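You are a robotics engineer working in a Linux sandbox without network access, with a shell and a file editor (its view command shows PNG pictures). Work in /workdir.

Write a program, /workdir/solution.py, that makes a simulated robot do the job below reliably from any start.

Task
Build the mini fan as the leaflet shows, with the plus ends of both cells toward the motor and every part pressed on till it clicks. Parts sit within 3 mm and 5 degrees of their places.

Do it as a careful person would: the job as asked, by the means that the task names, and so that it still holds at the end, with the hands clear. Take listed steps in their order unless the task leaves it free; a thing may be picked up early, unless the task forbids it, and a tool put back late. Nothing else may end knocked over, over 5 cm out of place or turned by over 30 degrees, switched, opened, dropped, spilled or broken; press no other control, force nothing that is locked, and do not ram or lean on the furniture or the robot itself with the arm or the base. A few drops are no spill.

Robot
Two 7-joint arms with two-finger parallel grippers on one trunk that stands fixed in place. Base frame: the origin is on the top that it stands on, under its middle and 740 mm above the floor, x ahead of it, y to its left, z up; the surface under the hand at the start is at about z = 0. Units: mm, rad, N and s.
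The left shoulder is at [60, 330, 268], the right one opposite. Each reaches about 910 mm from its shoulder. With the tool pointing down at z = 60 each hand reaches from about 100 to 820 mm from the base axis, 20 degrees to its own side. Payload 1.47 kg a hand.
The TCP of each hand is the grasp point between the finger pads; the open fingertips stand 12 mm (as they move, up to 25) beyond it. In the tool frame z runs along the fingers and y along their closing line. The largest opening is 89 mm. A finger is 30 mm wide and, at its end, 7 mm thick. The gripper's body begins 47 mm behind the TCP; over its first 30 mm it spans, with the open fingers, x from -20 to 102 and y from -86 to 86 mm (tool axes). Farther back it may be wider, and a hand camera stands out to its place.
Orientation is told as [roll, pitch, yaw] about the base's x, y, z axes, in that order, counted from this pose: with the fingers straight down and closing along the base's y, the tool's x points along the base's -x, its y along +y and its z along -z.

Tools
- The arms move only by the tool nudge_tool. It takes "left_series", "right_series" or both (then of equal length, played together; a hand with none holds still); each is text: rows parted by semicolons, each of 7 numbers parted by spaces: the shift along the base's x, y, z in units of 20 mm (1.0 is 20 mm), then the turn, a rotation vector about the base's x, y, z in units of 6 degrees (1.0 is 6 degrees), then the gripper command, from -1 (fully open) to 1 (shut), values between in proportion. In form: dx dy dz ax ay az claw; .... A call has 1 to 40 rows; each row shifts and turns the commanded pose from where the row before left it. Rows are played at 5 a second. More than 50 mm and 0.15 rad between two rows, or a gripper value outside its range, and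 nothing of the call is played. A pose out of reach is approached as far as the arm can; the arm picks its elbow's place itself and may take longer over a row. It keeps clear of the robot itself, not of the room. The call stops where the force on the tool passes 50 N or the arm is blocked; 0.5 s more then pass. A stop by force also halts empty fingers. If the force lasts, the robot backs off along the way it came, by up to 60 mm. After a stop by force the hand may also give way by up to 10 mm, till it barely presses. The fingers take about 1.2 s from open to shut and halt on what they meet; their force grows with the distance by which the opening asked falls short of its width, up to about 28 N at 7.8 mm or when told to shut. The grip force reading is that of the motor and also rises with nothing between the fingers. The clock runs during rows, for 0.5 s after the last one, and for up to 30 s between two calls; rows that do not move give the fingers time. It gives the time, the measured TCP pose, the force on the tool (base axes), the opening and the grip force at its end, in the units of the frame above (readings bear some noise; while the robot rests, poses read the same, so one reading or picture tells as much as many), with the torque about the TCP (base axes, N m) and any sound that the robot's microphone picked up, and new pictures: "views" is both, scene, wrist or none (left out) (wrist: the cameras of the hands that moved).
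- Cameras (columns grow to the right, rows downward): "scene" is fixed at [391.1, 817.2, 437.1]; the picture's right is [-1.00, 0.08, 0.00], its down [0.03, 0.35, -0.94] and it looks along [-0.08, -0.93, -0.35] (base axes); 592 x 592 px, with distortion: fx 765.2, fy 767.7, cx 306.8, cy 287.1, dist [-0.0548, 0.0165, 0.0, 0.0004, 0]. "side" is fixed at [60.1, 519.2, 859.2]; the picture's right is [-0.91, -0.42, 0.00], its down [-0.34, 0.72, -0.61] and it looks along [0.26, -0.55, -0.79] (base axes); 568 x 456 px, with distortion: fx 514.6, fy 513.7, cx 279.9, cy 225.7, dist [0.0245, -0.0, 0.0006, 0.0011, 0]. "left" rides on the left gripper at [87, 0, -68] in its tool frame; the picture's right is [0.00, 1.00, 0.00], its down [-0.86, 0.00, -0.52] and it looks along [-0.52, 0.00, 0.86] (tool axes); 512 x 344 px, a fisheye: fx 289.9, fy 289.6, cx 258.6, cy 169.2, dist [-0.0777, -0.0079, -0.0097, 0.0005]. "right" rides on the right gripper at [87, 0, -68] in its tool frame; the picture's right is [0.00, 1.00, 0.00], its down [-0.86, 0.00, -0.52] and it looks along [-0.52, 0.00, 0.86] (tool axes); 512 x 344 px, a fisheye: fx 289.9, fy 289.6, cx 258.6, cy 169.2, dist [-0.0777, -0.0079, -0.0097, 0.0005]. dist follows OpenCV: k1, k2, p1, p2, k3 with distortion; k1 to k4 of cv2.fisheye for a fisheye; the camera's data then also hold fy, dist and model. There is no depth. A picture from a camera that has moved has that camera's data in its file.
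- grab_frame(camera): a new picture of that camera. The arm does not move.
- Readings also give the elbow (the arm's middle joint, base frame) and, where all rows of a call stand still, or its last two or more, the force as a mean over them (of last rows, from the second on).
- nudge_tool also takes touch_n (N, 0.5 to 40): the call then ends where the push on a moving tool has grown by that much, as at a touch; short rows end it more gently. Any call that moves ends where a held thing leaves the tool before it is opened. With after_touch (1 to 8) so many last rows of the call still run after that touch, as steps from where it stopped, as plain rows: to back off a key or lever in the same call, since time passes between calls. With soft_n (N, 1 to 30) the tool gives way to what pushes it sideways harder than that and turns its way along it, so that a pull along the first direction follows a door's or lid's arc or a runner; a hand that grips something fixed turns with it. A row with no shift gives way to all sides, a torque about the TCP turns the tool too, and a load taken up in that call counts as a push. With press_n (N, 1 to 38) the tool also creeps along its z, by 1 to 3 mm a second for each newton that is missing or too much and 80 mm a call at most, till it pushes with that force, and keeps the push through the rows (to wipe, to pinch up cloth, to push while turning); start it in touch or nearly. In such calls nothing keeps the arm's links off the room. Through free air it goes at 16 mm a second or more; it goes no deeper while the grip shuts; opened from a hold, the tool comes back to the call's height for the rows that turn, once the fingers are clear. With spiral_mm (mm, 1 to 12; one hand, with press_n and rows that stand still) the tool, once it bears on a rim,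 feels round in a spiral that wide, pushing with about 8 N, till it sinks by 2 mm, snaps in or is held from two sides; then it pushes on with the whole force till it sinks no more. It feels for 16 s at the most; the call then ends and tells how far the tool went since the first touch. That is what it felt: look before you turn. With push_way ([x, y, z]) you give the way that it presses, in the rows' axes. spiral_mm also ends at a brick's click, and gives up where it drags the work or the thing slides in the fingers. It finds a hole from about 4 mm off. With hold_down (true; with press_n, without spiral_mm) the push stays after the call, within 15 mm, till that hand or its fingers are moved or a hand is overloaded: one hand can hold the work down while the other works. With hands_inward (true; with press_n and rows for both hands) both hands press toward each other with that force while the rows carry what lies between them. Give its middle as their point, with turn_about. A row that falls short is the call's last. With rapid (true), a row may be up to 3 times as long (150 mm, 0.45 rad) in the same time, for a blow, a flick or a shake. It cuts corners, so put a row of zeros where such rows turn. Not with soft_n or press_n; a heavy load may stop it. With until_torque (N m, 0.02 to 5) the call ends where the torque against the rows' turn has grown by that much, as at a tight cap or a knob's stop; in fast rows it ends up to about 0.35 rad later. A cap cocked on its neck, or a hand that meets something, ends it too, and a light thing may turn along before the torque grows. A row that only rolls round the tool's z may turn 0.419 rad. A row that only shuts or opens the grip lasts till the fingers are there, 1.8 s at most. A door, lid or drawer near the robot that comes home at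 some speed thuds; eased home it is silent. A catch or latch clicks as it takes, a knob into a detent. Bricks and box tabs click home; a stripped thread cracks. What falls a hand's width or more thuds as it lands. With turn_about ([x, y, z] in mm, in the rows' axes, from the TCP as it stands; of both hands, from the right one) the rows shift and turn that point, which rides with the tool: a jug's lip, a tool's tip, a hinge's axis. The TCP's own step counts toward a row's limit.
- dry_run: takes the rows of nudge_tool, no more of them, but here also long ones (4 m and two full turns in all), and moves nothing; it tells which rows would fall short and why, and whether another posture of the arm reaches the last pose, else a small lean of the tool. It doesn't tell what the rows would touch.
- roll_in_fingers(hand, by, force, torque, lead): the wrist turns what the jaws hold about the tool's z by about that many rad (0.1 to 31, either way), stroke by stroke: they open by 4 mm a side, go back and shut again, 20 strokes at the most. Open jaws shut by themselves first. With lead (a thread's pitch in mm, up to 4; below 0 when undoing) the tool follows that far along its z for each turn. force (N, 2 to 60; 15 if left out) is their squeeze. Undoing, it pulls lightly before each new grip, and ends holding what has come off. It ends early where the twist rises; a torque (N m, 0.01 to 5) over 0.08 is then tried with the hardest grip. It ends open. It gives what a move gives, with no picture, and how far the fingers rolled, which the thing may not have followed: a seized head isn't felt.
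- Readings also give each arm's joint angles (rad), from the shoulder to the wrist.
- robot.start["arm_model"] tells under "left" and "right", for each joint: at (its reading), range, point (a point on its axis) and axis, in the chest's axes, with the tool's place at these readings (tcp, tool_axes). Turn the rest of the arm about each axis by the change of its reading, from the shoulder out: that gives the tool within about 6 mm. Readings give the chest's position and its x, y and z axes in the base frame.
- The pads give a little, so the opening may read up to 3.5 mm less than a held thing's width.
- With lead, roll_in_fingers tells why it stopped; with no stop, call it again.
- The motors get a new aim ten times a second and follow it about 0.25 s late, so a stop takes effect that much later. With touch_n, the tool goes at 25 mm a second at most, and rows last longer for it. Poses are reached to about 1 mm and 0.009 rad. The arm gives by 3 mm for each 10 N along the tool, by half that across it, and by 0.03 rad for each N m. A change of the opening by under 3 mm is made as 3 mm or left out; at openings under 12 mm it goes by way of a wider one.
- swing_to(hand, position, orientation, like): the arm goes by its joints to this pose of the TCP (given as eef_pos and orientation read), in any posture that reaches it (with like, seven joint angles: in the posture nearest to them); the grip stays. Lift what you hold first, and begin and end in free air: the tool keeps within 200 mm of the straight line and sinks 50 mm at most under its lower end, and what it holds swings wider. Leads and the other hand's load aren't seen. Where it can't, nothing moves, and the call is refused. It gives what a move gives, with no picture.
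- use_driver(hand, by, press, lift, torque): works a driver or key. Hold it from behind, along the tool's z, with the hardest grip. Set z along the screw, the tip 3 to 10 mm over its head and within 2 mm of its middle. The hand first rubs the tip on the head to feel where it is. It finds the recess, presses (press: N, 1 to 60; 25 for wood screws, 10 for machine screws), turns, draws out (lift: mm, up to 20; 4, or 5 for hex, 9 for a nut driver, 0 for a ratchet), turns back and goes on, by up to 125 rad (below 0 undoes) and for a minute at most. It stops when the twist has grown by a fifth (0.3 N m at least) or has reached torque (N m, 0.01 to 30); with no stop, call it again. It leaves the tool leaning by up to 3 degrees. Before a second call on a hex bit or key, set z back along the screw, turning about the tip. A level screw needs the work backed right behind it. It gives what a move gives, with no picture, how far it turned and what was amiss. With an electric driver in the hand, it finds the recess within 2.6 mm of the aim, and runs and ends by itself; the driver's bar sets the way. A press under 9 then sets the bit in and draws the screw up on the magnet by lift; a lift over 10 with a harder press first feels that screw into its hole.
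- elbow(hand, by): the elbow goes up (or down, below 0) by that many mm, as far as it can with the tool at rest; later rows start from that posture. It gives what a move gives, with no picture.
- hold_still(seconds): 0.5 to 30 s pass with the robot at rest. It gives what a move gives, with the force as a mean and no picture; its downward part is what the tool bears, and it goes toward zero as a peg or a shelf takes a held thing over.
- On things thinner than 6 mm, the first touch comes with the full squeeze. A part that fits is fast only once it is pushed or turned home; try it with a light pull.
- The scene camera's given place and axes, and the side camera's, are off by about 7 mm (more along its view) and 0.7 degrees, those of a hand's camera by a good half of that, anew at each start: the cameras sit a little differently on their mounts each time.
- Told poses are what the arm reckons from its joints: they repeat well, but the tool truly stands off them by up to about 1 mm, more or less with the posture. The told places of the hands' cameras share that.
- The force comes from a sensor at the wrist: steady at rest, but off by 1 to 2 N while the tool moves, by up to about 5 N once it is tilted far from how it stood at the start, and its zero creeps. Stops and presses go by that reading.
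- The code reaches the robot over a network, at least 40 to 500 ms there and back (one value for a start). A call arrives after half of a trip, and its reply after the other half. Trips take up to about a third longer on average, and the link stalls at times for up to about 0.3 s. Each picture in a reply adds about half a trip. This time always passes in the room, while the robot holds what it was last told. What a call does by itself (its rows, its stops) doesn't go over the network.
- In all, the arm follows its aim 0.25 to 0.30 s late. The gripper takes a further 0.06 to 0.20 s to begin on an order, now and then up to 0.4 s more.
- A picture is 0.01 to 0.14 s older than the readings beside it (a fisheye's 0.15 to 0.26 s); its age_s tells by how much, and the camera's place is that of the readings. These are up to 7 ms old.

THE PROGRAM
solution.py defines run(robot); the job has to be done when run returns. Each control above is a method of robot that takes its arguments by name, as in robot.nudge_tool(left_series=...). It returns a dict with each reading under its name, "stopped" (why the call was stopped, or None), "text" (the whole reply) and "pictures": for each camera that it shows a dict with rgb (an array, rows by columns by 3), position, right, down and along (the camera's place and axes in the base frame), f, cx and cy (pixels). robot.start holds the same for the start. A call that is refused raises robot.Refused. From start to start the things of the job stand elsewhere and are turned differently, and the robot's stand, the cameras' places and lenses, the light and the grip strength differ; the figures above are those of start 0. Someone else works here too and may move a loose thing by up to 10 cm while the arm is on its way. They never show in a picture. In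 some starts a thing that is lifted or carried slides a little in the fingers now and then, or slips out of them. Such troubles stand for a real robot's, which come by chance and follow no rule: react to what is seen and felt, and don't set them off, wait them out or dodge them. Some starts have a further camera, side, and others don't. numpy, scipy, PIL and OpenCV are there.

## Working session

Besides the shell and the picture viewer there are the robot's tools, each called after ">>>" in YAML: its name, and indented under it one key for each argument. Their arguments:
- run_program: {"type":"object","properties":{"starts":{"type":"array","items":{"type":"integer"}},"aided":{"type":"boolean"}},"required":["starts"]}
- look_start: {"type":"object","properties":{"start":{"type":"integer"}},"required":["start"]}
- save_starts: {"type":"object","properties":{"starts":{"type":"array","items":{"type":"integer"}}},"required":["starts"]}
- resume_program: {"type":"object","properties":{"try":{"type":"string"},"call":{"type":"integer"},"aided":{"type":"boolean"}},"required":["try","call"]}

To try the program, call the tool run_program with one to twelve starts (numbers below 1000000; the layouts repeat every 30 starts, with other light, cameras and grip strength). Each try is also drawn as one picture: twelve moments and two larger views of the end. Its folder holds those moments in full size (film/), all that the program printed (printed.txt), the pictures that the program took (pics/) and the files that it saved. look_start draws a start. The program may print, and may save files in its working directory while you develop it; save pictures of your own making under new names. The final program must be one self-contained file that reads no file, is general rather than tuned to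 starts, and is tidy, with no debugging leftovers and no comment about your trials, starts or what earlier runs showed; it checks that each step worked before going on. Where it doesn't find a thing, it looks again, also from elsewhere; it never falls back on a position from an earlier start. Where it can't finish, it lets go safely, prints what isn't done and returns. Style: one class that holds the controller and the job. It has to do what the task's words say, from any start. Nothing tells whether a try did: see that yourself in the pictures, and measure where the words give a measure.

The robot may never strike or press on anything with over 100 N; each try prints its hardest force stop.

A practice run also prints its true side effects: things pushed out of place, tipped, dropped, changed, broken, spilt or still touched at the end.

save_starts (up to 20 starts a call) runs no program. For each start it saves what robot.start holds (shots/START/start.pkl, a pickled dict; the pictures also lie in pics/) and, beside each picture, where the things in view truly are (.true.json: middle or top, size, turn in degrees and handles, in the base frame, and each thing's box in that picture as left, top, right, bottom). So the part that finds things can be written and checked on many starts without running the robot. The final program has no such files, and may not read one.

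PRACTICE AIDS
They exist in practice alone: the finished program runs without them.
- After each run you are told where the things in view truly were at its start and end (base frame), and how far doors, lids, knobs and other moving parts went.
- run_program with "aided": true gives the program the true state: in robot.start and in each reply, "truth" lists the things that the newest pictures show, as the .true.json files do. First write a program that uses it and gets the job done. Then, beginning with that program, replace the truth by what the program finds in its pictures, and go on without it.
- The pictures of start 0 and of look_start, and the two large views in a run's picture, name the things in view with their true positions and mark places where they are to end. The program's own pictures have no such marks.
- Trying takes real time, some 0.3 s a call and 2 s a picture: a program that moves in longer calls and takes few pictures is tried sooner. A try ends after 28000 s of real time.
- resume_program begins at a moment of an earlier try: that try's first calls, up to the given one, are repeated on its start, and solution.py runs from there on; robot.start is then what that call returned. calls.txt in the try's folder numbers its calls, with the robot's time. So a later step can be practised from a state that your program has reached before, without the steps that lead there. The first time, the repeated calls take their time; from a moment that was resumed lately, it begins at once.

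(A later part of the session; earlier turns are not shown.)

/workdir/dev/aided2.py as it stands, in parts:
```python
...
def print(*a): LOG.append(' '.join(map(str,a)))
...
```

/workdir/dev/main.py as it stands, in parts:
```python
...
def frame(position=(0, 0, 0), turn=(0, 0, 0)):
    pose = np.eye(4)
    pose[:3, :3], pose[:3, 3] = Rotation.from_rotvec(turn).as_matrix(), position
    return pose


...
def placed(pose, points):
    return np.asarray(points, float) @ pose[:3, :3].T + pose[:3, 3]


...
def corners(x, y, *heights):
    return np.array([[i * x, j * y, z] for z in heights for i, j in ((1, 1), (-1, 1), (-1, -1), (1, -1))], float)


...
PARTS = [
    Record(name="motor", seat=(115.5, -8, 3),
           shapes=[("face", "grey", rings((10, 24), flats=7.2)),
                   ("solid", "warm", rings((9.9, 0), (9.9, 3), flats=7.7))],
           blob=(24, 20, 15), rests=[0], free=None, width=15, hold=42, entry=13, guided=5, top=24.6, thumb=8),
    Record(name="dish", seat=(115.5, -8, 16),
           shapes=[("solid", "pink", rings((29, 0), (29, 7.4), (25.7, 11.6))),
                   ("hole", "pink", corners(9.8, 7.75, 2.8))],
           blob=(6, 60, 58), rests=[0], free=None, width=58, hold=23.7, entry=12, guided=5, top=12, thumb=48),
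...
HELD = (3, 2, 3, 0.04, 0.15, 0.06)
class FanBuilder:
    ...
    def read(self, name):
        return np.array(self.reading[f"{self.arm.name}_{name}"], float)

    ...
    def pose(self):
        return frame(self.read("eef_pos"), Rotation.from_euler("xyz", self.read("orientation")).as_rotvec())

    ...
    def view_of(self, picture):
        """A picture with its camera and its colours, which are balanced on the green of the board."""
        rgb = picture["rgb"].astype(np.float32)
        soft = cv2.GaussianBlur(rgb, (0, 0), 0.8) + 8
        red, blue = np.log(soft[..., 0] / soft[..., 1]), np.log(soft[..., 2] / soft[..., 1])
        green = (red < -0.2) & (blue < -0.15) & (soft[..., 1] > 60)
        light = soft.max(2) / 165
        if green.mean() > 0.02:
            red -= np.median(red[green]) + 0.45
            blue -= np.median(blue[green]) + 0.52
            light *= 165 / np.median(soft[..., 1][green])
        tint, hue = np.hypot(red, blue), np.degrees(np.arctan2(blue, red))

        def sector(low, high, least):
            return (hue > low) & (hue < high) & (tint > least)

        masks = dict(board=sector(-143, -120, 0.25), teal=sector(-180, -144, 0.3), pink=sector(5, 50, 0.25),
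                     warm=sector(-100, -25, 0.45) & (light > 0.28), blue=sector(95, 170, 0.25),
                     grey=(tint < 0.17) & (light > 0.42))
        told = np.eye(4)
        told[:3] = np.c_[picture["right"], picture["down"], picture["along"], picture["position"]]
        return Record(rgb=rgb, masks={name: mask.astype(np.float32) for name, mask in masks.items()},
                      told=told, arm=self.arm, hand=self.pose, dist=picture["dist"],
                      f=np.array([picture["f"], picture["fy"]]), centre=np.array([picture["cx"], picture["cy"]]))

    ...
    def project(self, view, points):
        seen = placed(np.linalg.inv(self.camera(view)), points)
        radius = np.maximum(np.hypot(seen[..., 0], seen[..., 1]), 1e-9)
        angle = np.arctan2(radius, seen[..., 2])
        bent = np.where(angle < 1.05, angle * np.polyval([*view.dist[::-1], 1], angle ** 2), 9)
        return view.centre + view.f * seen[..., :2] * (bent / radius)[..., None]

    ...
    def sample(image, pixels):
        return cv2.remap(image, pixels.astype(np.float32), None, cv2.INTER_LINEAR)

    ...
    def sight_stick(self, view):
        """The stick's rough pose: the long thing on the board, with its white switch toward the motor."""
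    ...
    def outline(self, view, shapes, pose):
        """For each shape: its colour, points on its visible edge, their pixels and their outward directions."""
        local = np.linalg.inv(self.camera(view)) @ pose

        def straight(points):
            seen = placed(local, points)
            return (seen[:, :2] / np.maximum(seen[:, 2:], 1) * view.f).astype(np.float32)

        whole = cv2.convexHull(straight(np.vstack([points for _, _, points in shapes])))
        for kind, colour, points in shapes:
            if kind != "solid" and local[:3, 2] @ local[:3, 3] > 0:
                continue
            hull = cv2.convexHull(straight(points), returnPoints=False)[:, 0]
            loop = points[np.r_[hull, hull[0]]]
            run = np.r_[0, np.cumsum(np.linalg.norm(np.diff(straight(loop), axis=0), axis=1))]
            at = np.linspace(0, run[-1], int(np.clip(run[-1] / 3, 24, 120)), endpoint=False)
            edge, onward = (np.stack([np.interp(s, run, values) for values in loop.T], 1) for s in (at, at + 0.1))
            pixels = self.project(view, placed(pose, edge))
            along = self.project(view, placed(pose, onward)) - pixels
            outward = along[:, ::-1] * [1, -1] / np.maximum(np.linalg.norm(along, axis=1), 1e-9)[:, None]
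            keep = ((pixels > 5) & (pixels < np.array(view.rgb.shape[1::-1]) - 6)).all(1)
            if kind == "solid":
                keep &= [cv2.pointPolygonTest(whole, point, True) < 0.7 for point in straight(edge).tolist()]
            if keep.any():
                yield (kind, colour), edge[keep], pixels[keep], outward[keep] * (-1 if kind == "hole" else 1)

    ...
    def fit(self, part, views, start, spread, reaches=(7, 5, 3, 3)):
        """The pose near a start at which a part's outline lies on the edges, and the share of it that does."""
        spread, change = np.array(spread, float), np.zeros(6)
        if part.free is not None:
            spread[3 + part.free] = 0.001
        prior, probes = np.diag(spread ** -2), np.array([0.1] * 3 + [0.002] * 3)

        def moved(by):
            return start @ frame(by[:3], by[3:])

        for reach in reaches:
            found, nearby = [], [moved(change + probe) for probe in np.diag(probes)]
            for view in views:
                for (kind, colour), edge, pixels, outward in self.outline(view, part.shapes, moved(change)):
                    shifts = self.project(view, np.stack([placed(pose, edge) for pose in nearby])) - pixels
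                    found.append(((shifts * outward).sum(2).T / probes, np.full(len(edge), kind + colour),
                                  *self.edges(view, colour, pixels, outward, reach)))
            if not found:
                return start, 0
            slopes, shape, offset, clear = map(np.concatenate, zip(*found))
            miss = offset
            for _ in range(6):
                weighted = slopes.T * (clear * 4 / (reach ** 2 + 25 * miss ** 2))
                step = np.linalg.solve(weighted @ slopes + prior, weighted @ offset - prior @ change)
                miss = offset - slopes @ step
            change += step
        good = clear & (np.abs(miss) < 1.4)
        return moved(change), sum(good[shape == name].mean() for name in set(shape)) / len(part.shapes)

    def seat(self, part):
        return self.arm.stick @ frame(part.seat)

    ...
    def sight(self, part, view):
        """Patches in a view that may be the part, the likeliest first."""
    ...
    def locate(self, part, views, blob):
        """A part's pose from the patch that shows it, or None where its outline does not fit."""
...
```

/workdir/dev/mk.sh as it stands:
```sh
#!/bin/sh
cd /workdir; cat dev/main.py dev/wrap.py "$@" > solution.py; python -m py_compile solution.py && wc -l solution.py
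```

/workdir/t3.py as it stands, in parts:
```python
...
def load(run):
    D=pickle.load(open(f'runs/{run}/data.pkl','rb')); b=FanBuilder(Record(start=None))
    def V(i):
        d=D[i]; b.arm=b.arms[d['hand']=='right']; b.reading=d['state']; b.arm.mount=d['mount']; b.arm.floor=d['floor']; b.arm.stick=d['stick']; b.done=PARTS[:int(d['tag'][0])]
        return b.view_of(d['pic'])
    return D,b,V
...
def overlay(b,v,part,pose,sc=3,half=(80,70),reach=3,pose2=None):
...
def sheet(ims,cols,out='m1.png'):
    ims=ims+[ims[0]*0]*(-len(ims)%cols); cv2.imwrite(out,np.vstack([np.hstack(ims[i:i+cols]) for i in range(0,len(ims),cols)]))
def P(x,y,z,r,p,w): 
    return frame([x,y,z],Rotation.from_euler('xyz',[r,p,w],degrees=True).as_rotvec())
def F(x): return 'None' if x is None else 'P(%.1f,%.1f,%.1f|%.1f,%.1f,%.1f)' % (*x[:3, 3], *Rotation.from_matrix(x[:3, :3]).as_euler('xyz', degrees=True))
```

View /workdir/m1.png

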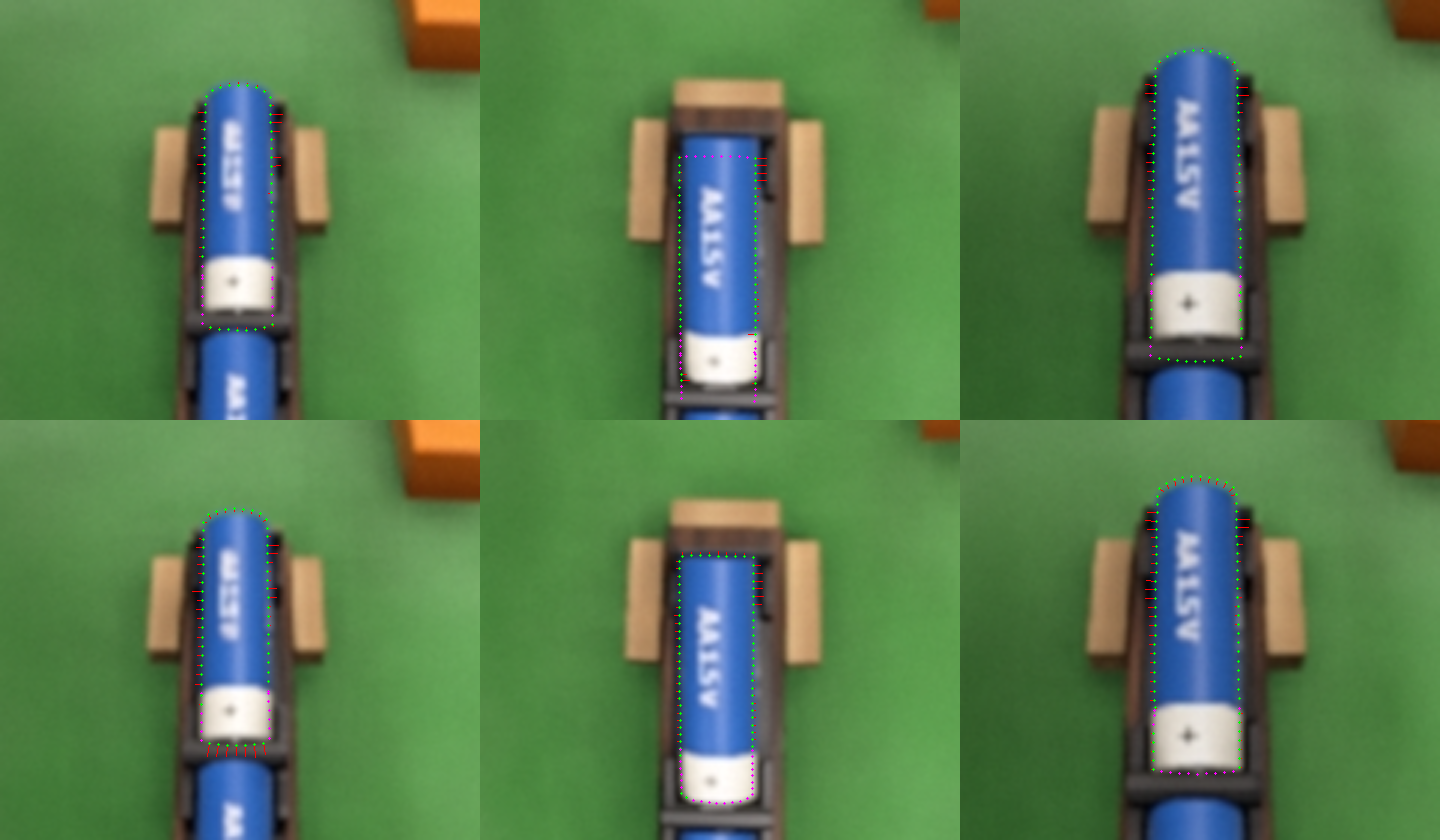

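```bash
cd /workdir && cat > t4.py <<'E'
from t3 import *
for run in ('017_start0','017_start8'):
    D,b,V=load(run)
    for i,d in enumerate(D):
        if d['tag'][0] in '45' and d['tag'][2:] in ('pick','check_hold','inspect','survey') and i<70:
            v=V(i); soft=cv2.GaussianBlur(v.rgb,(0,0),.8)+8; g=v.masks['board']>0.5; light=soft.max(2)/np.median(soft[...,1][g])
            for t in [t for t in d['truth'] if 'cell' in t['name']]:
                if np.linalg.norm(np.array(t['centre'][:2])-b.pose[:2,3])>70: continue
                T=frame(np.array(t['centre'])+[-1*(run[-1]=='0'),-1*(run[-1]=='8'),0],[0,0,math.radians(t['yaw'])])
                a=np.radians([-70,-45,0,45,70]); 
                def at(x,r=7): return b.sample(light.astype(np.float32),b.project(v,placed(T,np.c_[np.full(5,x),r*np.sin(a),r*np.cos(a)]))[None])[0].round(2)
                print(run[-1],i,d['tag'],at(19),at(-18), at(28), v.rgb[tuple(b.project(v,placed(T,[-18,-4,5.5])).round().astype(int)[::-1].clip(0,343))])
E
python t4.py | head -50
```

```text
0 40 4_survey [1.36 1.54 1.49 1.6  1.22] [1.02 1.17 1.36 1.01 0.69] [0.95 0.93 0.91 0.94 0.96] [ 44.  96. 188.]
0 41 4_survey [1.17 1.23 1.17 0.99 0.75] [0.91 0.95 1.03 0.75 0.58] [0.55 0.59 0.47 0.65 0.57] [ 58.  86. 144.]
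0 41 4_survey [1.32 1.49 1.43 1.34 0.91] [1.04 1.2  1.33 1.04 0.88] [0.67 0.89 0.75 0.78 0.79] [ 53.  97. 179.]
0 42 4_pick [0.94 1.08 1.06 1.07 0.49] [0.58 0.67 0.79 0.61 0.59] [0.54 0.79 0.92 0.82 0.6 ] [ 34.  53. 104.]
0 42 4_pick [1.   1.39 1.48 1.1  1.1 ] [0.63 0.93 1.3  1.06 1.04] [0.81 0.73 0.99 1.03 1.04] [ 55.  88. 159.]
0 43 4_pick [0.71 0.9  0.67 1.07 0.83] [0.36 0.5  0.62 0.41 0.29] [0.46 0.78 0.91 0.82 0.54] [22. 35. 73.]
0 43 4_pick [1.13 1.49 1.41 1.14 1.18] [0.76 1.07 1.36 1.05 1.06] [0.78 0.67 1.   1.01 1.02] [ 56.  97. 177.]
0 44 4_check_hold [0.8  0.98 0.76 1.12 1.04] [0.47 0.7  0.89 0.65 0.4 ] [0.47 1.15 1.14 1.14 0.68] [ 29.  51. 109.]
0 45 4_inspect [1.23 1.5  1.43 1.49 0.99] [0.94 1.16 1.37 1.15 0.83] [0.24 0.29 0.41 0.3  0.24] [ 40.  87. 170.]
0 46 5_survey [1.36 1.54 1.54 1.54 1.18] [1.01 1.18 1.39 1.13 0.79] [1.01 1.   0.94 0.95 0.97] [ 41.  92. 181.]
0 47 5_survey [1.37 1.5  1.51 1.46 0.94] [1.03 1.15 1.26 0.95 0.75] [0.79 0.79 0.69 0.77 0.82] [ 44.  85. 165.]
0 48 5_pick [1.11 1.3  1.16 1.18 0.58] [0.78 0.9  1.01 0.73 0.77] [0.62 0.88 1.13 0.84 0.7 ] [ 45.  74. 140.]
0 49 5_pick [0.95 1.07 1.04 1.11 0.54] [0.59 0.8  0.86 0.57 0.37] [0.55 0.91 1.18 0.91 0.64] [ 31.  56. 115.]
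0 50 5_check_hold [1.1  1.43 1.16 1.55 1.18] [0.71 0.94 1.21 1.07 0.88] [0.6  0.57 0.64 0.62 0.6 ] [ 32.  71. 147.]
0 50 5_check_hold [0.93 1.   1.   1.12 0.64] [0.58 0.81 1.   0.69 0.41] [0.45 1.05 1.15 1.03 0.36] [ 34.  60. 122.]
0 51 5_inspect [1.34 1.52 1.56 1.47 0.69] [0.96 1.12 1.38 1.06 0.63] [0.51 0.46 0.47 0.46 0.5 ] [ 53. 102. 192.]
0 51 5_inspect [1.26 1.5  1.47 1.44 0.78] [1.09 1.24 1.4  1.04 0.59] [0.3  0.47 0.57 0.46 0.3 ] [ 66. 115. 208.]
8 46 4_survey [1.2  1.45 1.3  1.45 1.13] [0.81 0.94 1.11 0.92 0.7 ] [0.73 0.75 0.72 0.86 0.75] [ 33.  66. 125.]
8 47 4_pick [1.36 1.38 1.14 0.88 0.5 ] [0.87 0.88 0.91 0.43 0.24] [0.85 0.84 0.96 0.64 0.69] [15. 16. 16.]
8 47 4_pick [1.01 1.23 1.06 1.19 0.78] [0.63 0.74 0.88 0.65 0.59] [0.59 0.79 0.96 0.84 0.62] [ 33.  56. 106.]
8 48 4_pick [1.33 1.35 1.15 0.96 0.57] [0.88 0.9  0.95 0.49 0.31] [0.84 0.84 0.98 0.63 0.66] [23. 30. 37.]
8 48 4_pick [0.42 0.83 0.95 1.14 1.05] [0.46 0.66 0.79 0.58 0.4 ] [0.54 0.81 0.86 0.85 0.64] [26. 48. 97.]
8 49 4_check_hold [0.73 0.91 0.91 1.02 0.87] [0.51 0.72 1.   0.84 0.56] [0.58 1.13 1.1  1.13 0.77] [ 32.  57. 113.]
8 50 4_inspect [0.9  1.49 1.36 1.56 1.38] [0.7  1.07 1.37 1.18 0.96] [0.33 0.49 0.63 0.54 0.34] [ 41.  90. 167.]
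8 55 5_pick [0.96 1.17 0.97 1.14 0.91] [0.64 0.76 0.91 0.66 0.53] [0.53 0.9  0.98 0.86 0.6 ] [ 45.  73. 132.]
8 56 5_pick [0.74 0.92 0.82 1.04 0.87] [0.45 0.63 0.75 0.49 0.34] [0.52 0.85 0.96 0.86 0.59] [26. 47. 96.]
8 57 5_check_hold [0.79 0.89 1.05 0.89 0.66] [0.53 0.71 0.95 0.75 0.44] [0.7  1.08 1.06 1.09 0.62] [ 31.  55. 106.]
8 57 5_check_hold [0.61 1.34 1.28 1.57 1.39] [0.49 0.85 1.12 1.03 0.88] [0.48 0.52 0.59 0.62 0.55] [ 29.  62. 124.]
8 58 5_check_hold [0.67 0.89 0.88 1.   0.95] [0.48 0.68 0.95 0.76 0.49] [0.38 1.05 0.99 1.04 0.64] [ 32.  57. 113.]
8 58 5_check_hold [0.59 1.36 1.33 1.6  1.45] [0.46 0.87 1.11 1.   0.87] [0.59 0.65 0.69 0.68 0.6 ] [ 34.  72. 142.]
8 59 5_check_hold [0.69 0.9  0.87 1.02 0.95] [0.46 0.66 0.93 0.75 0.48] [0.36 1.06 0.94 1.04 0.54] [26. 48. 97.]
8 59 5_check_hold [0.76 1.39 1.23 1.6  1.49] [0.55 0.89 1.12 0.99 0.84] [0.49 0.57 0.65 0.62 0.49] [ 29.  65. 129.]
8 60 5_check_hold [0.47 0.81 0.88 0.98 0.99] [0.49 0.66 0.95 0.79 0.57] [0.36 1.06 1.06 1.06 0.94] [ 28.  52. 104.]
8 60 5_check_hold [0.62 1.36 1.22 1.59 1.49] [0.48 0.84 1.13 1.04 0.89] [0.54 0.56 0.6  0.66 0.57] [ 33.  69. 134.]
8 61 5_inspect [0.75 1.31 1.61 1.54 1.32] [0.87 1.08 1.37 1.13 0.92] [0.55 0.97 1.47 0.99 0.65] [ 59. 100. 172.]
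8 61 5_inspect [0.79 1.4  1.34 1.54 1.35] [0.61 1.03 1.33 1.16 0.98] [0.55 0.56 0.59 0.61 0.56] [ 39.  91. 171.]
8 62 5_inspect [0.84 1.37 1.64 1.54 1.28] [0.91 1.14 1.37 1.14 0.9 ] [0.57 1.03 1.38 0.95 0.62] [ 50.  98. 179.]
8 62 5_inspect [0.78 1.39 1.35 1.55 1.37] [0.64 1.01 1.31 1.12 0.91] [0.5  0.52 0.57 0.56 0.49] [ 36.  88. 167.]
8 63 5_inspect [0.98 1.41 1.57 1.48 1.21] [0.78 1.06 1.36 1.15 0.96] [0.53 0.94 1.41 1.03 0.6 ] [ 58. 103. 181.]
8 63 5_inspect [0.75 1.38 1.36 1.54 1.37] [0.65 1.06 1.34 1.14 0.94] [0.51 0.58 0.66 0.68 0.61] [ 43.  98. 182.]
8 65 5_survey [0.64 1.35 1.57 1.61 1.45] [0.78 1.1  1.36 1.2  1.03] [0.69 0.69 0.74 0.79 0.81] [ 46.  99. 182.]
8 66 5_survey [1.03 1.46 1.58 1.49 1.11] [0.82 1.06 1.33 1.07 0.9 ] [0.5  0.76 1.29 0.76 0.46] [ 37.  81. 153.]
8 66 5_survey [0.81 1.45 1.27 1.62 1.46] [0.64 1.01 1.32 1.15 0.97] [0.77 0.77 0.77 0.82 0.83] [ 33.  79. 153.]
8 67 5_pick [0.46 0.62 1.05 0.68 0.56] [0.64 0.89 1.37 0.96 0.76] [0.42 1.03 1.15 1.03 0.71] [ 45.  71. 126.]
8 67 5_pick [0.41 1.17 1.18 1.49 1.37] [0.43 0.88 1.04 0.94 0.82] [0.19 0.23 0.36 0.32 0.2 ] [ 34.  70. 132.]
8 68 5_pick [0.29 0.17 0.15 0.17 0.44] [0.18 0.18 0.15 0.18 0.18] [0.43 0.79 0.37 0.81 0.65] [20. 20. 16.]
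8 68 5_pick [0.83 1.19 1.03 1.39 1.17] [0.62 0.73 0.83 0.75 0.63] [0.19 0.27 0.44 0.33 0.19] [ 32.  59. 113.]
```

```bash
cd /workdir && python - <<'E'
s=open('dev/main.py').read()
old=s[s.index("        masks = dict(board="):s.index("        told = np.eye(4)")]
new='''        def strong(image, share):
            return image > share * cv2.dilate(image, np.ones((15, 15)))

        masks = dict(board=sector(-143, -120, 0.25), teal=sector(-180, -144, 0.3), pink=sector(5, 50, 0.25),
                     warm=sector(-100, -25, 0.45) & (light > 0.28),
                     blue=sector(95, 170, 0.25) & strong(soft[..., 2] - soft[..., 0], 0.25),
                     grey=strong(light * (tint < 0.17), 0.56) & (light > 0.42))
'''
s=s.replace(old,new)
s=s.replace('''("hole", "pink", corners(9.8, 7.75, 2.8))],''','''("hole", "pink", corners(9.8, 7.75, 2.8)),
                   ("rib", "pink", corners(1.25, 4.5, 0, 2.8) + [0, 17, 0]),
                   ("rib", "pink", corners(1.25, 4.5, 0, 2.8) - [0, 17, 0])],''')
s=s.replace('''if kind != "solid" and local[:3, 2]''','''if kind in ("face", "hole") and local[:3, 2]''')
s=s.replace("return moved(change), sum(good[shape == name].mean() for name in set(shape)) / len(part.shapes)",
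 "names = {kind + colour for kind, colour, _ in part.shapes}\n        return moved(change), sum(good[shape == name].mean() for name in set(shape)) / len(names)")
open('dev/main.py','w').write(s)
E
cat > t4.py <<'E'
from t3 import *
ims=[]
for run in sys.argv[1:]:
    D,b,V=load(run)
    for i,d in enumerate(D):
        k=int(d['tag'][0]); 
        if k>6 or d['tag'][2:] not in('survey','inspect','check_hold','pick'): continue
        p=PARTS[k]; v=V(i); 
        if b.board is None: b.sight_stick(V(0)); v=V(i)
        T=[t for t in d['truth'] if p.name.split()[-1] in t['name']]
        if not T: continue
        t=min(T,key=lambda t:np.linalg.norm(np.array(t['centre'])[:2]-(b.seat(p) if 'insp' in d['tag'] else b.pose)[:2,3]))
        tt=(t['centre'],t['yaw'],t['tilt'],t['foot_top_z'][0])
        if d['tag'][2:]=='survey' and D[i-1]['tag']==d['tag']:
            vs=[V(i-1),V(i)]; bl=[x for x in b.sight(p,vs[0]) if np.linalg.norm(x.xy-b.pose[:2,3])<40]
            r=b.locate(p,vs,bl[0]) if bl else None; print(run,i,d['tag'],F(r),tt)
        if d['tag'][2:]=='inspect' and np.linalg.norm(np.array(t['centre'])[:2]-b.seat(p)[:2,3])<10:
            r,s=b.fit(p,[v],b.seat(p),(1,1,2,.05,.05,.1)); print(run,i,d['tag'],F(r),'%.2f'%s,tt); ims.append(overlay(b,v,p,r,sc=2))
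        if d['tag'][2:]=='check_hold':
            z=t['centre'][2] if p.free==0 else t['foot_top_z'][0]
            r,s=b.fit(p,[v],P(*t['centre'][:2],z,0,0,-90),HELD,(24,16,10,7,5,3,3)); print(run,i,d['tag'],F(r),'%.2f'%s,tt); ims.append(overlay(b,v,p,r,sc=2))
sheet(ims[:30],5)
E
python t4.py 017_start0 017_start8
```

```text
017_start0 15 0_survey P(230.2,-145.0,25.6|0.0,-0.0,-90.7) ([230.0, -145.0, 42.0], -90.0, 0, 25.0)
017_start0 18 0_check_hold P(302.1,-36.6,61.0|0.3,-0.5,-89.8) 0.66 ([302.0, -36.0, 78.0], -88.0, 0, 60.0)
017_start0 19 0_inspect P(302.0,-36.7,29.0|0.4,-0.9,-89.1) 0.50 ([302.0, -36.0, 45.0], -88.0, 0, 28.0)
017_start0 21 1_survey P(235.5,-220.3,25.6|0.0,0.0,-90.2) ([235.0, -220.0, 31.0], -90.0, 0, 25.0)
017_start0 24 1_check_hold P(301.7,-38.1,70.1|0.5,-1.2,-96.1) 0.85 ([302.0, -37.0, 76.0], -96.0, 0, 70.0)
017_start0 25 1_inspect P(302.8,-36.9,41.3|0.1,0.6,-93.1) 0.64 ([303.0, -36.0, 47.0], -94.0, 0, 41.0)
017_start0 27 2_survey P(320.4,-140.2,35.6|-0.0,-0.0,-90.2) ([320.0, -140.0, 41.0], -90.0, 0, 35.0)
017_start0 30 2_check_hold P(302.4,-35.2,73.8|-0.1,-0.0,-90.0) 0.99 ([302.0, -35.0, 79.0], -90.0, 0, 73.0)
017_start0 31 2_inspect P(301.5,-36.6,55.9|0.5,0.8,-90.2) 0.90 ([302.0, -37.0, 61.0], -90.0, 0, 55.0)
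017_start0 33 3_survey P(335.4,-220.2,25.6|-0.0,0.0,-90.5) ([335.0, -220.0, 36.0], -90.0, 0, 25.0)
017_start0 36 3_check_hold P(300.9,-37.2,76.4|0.6,-0.3,-90.0) 0.74 ([301.0, -37.0, 88.0], -90.0, 0, 77.0)
017_start0 37 3_inspect P(301.7,-37.1,49.8|0.3,0.9,-90.5) 0.87 ([302.0, -37.0, 60.0], -90.0, 0, 49.0)
017_start0 41 4_survey P(263.2,230.6,32.2|0.0,-0.0,-89.8) ([265.0, 230.0, 32.0], -90.0, 3, 25.0)
017_start0 44 4_check_hold P(308.7,50.3,88.3|0.0,-0.8,-90.1) 0.88 ([310.0, 51.0, 88.0], -91.0, 5, 80.0)
017_start0 45 4_inspect P(307.7,52.3,45.7|-0.0,0.6,-90.2) 0.63 ([309.0, 52.0, 44.0], -90.0, 4, 36.0)
017_start0 47 5_survey P(263.3,230.5,32.2|0.0,-0.0,-89.8) ([265.0, 230.0, 32.0], -90.0, 3, 25.0)
017_start0 50 5_check_hold P(308.3,106.4,68.9|-0.0,-2.0,-89.6) 0.85 ([310.0, 107.0, 68.0], -90.0, 4, 60.0)
017_start0 51 5_inspect P(308.2,108.3,45.5|-0.0,0.8,-90.4) 0.62 ([310.0, 107.0, 45.0], -91.0, 4, 37.0)
017_start0 53 6_survey P(368.2,230.7,25.2|0.0,-0.0,-89.8) ([370.0, 230.0, 35.0], -90.0, 0, 25.0)
017_start0 56 6_check_hold P(307.4,79.1,60.2|0.5,-0.0,-90.2) 0.77 ([309.0, 79.0, 70.0], -90.0, 0, 60.0)
017_start0 57 6_inspect P(307.9,80.2,36.6|0.5,-0.9,-89.6) 0.98 ([309.0, 80.0, 45.0], -90.0, 0, 35.0)
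017_start8 15 0_survey P(230.1,-94.6,25.2|-0.0,-0.0,-89.7) ([230.0, -95.0, 42.0], -90.0, 0, 25.0)
017_start8 18 0_check_hold P(303.4,13.1,60.2|-0.7,-0.3,-90.8) 0.63 ([303.0, 13.0, 77.0], -89.0, 1, 60.0)
017_start8 19 0_inspect P(302.6,13.5,28.7|-0.2,-0.2,-89.8) 0.50 ([302.0, 13.0, 45.0], -89.0, 0, 28.0)
017_start8 21 1_survey P(235.4,-169.8,25.2|0.0,0.0,-90.3) ([235.0, -170.0, 31.0], -90.0, 0, 25.0)
017_start8 24 1_check_hold P(303.0,12.4,70.2|0.2,-1.3,-90.1) 0.88 ([303.0, 13.0, 77.0], -90.0, 0, 71.0)
017_start8 25 1_inspect P(303.3,13.2,40.7|-0.2,0.6,-90.3) 0.64 ([303.0, 13.0, 47.0], -90.0, 0, 41.0)
017_start8 27 2_survey P(320.3,-89.9,35.2|-0.0,-0.0,-90.1) ([320.0, -90.0, 41.0], -90.0, 0, 35.0)
017_start8 30 2_check_hold P(302.8,13.4,72.7|-0.4,0.5,-90.0) 0.95 ([303.0, 13.0, 78.0], -91.0, 0, 73.0)
017_start8 31 2_inspect P(303.0,13.5,55.1|0.7,0.7,-90.1) 0.88 ([303.0, 13.0, 61.0], -90.0, 0, 55.0)
017_start8 33 3_survey P(335.3,-169.8,25.2|-0.0,0.0,-90.0) ([335.0, -170.0, 36.0], -90.0, 0, 25.0)
017_start8 38 3_survey P(330.0,-142.7,25.2|0.0,0.0,-90.0) ([330.0, -143.0, 36.0], -94.0, 0, 25.0)
017_start8 41 3_check_hold P(302.4,13.1,75.9|-0.2,-0.6,-90.0) 0.71 ([302.0, 13.0, 88.0], -94.0, 0, 77.0)
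017_start8 42 3_inspect P(302.9,13.7,49.1|0.4,0.7,-90.0) 0.87 ([303.0, 14.0, 60.0], -95.0, 0, 49.0)
017_start8 46 4_survey P(264.8,278.9,32.4|-0.0,-0.0,-89.7) ([265.0, 280.0, 32.0], -90.0, 3, 25.0)
017_start8 49 4_check_hold P(310.0,99.9,88.4|0.0,0.7,-89.8) 0.91 ([310.0, 102.0, 88.0], -90.0, 1, 80.0)
017_start8 50 4_inspect P(310.3,101.0,46.0|0.0,0.8,-89.3) 0.70 ([310.0, 102.0, 45.0], -90.0, 1, 38.0)
017_start8 54 5_survey None ([215.0, 280.0, 32.0], -90.0, 3, 25.0)
017_start8 57 5_check_hold P(310.5,158.1,67.0|0.0,0.6,-89.5) 0.93 ([311.0, 160.0, 67.0], -90.0, 9, 58.0)
017_start8 58 5_check_hold P(310.1,157.5,66.6|0.0,1.0,-89.6) 0.93 ([310.0, 159.0, 66.0], -90.0, 9, 57.0)
017_start8 59 5_check_hold P(310.0,156.5,66.8|0.0,0.7,-89.6) 0.94 ([310.0, 158.0, 66.0], -90.0, 9, 57.0)
017_start8 60 5_check_hold P(310.4,159.1,66.4|0.0,0.8,-89.6) 0.93 ([310.0, 161.0, 66.0], -90.0, 9, 57.0)
017_start8 61 5_inspect P(309.9,157.1,45.8|0.0,0.3,-88.3) 0.56 ([310.0, 158.0, 50.0], -90.0, 19, 35.0)
017_start8 62 5_inspect P(310.2,157.2,45.7|-0.0,0.1,-89.7) 0.56 ([310.0, 158.0, 50.0], -90.0, 19, 35.0)
017_start8 63 5_inspect P(309.9,157.1,45.9|0.0,0.3,-88.2) 0.57 ([310.0, 158.0, 50.0], -89.0, 19, 35.0)
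017_start8 66 5_survey P(310.1,156.8,51.5|0.0,6.5,-88.8) ([310.0, 158.0, 50.0], -89.0, 19, 35.0)
017_start8 71 5_survey P(311.1,156.9,51.7|0.0,7.5,-90.8) ([311.0, 158.0, 50.0], -92.0, 16, 36.0)
017_start8 76 5_survey P(311.0,157.0,50.8|-0.0,9.3,-88.9) ([311.0, 158.0, 50.0], -90.0, 19, 35.0)
017_start8 79 5_check_hold P(311.6,160.0,69.9|0.0,-0.5,-90.5) 0.74 ([311.0, 161.0, 71.0], -91.0, 12, 62.0)
017_start8 82 5_survey P(311.4,156.9,51.4|0.0,7.5,-91.5) ([311.0, 158.0, 50.0], -92.0, 18, 36.0)
017_start8 87 5_survey P(311.1,157.0,51.5|0.0,6.8,-90.2) ([311.0, 158.0, 50.0], -91.0, 21, 35.0)
017_start8 92 5_survey P(311.1,157.1,50.6|0.0,9.5,-89.5) ([311.0, 158.0, 50.0], -90.0, 19, 35.0)
```

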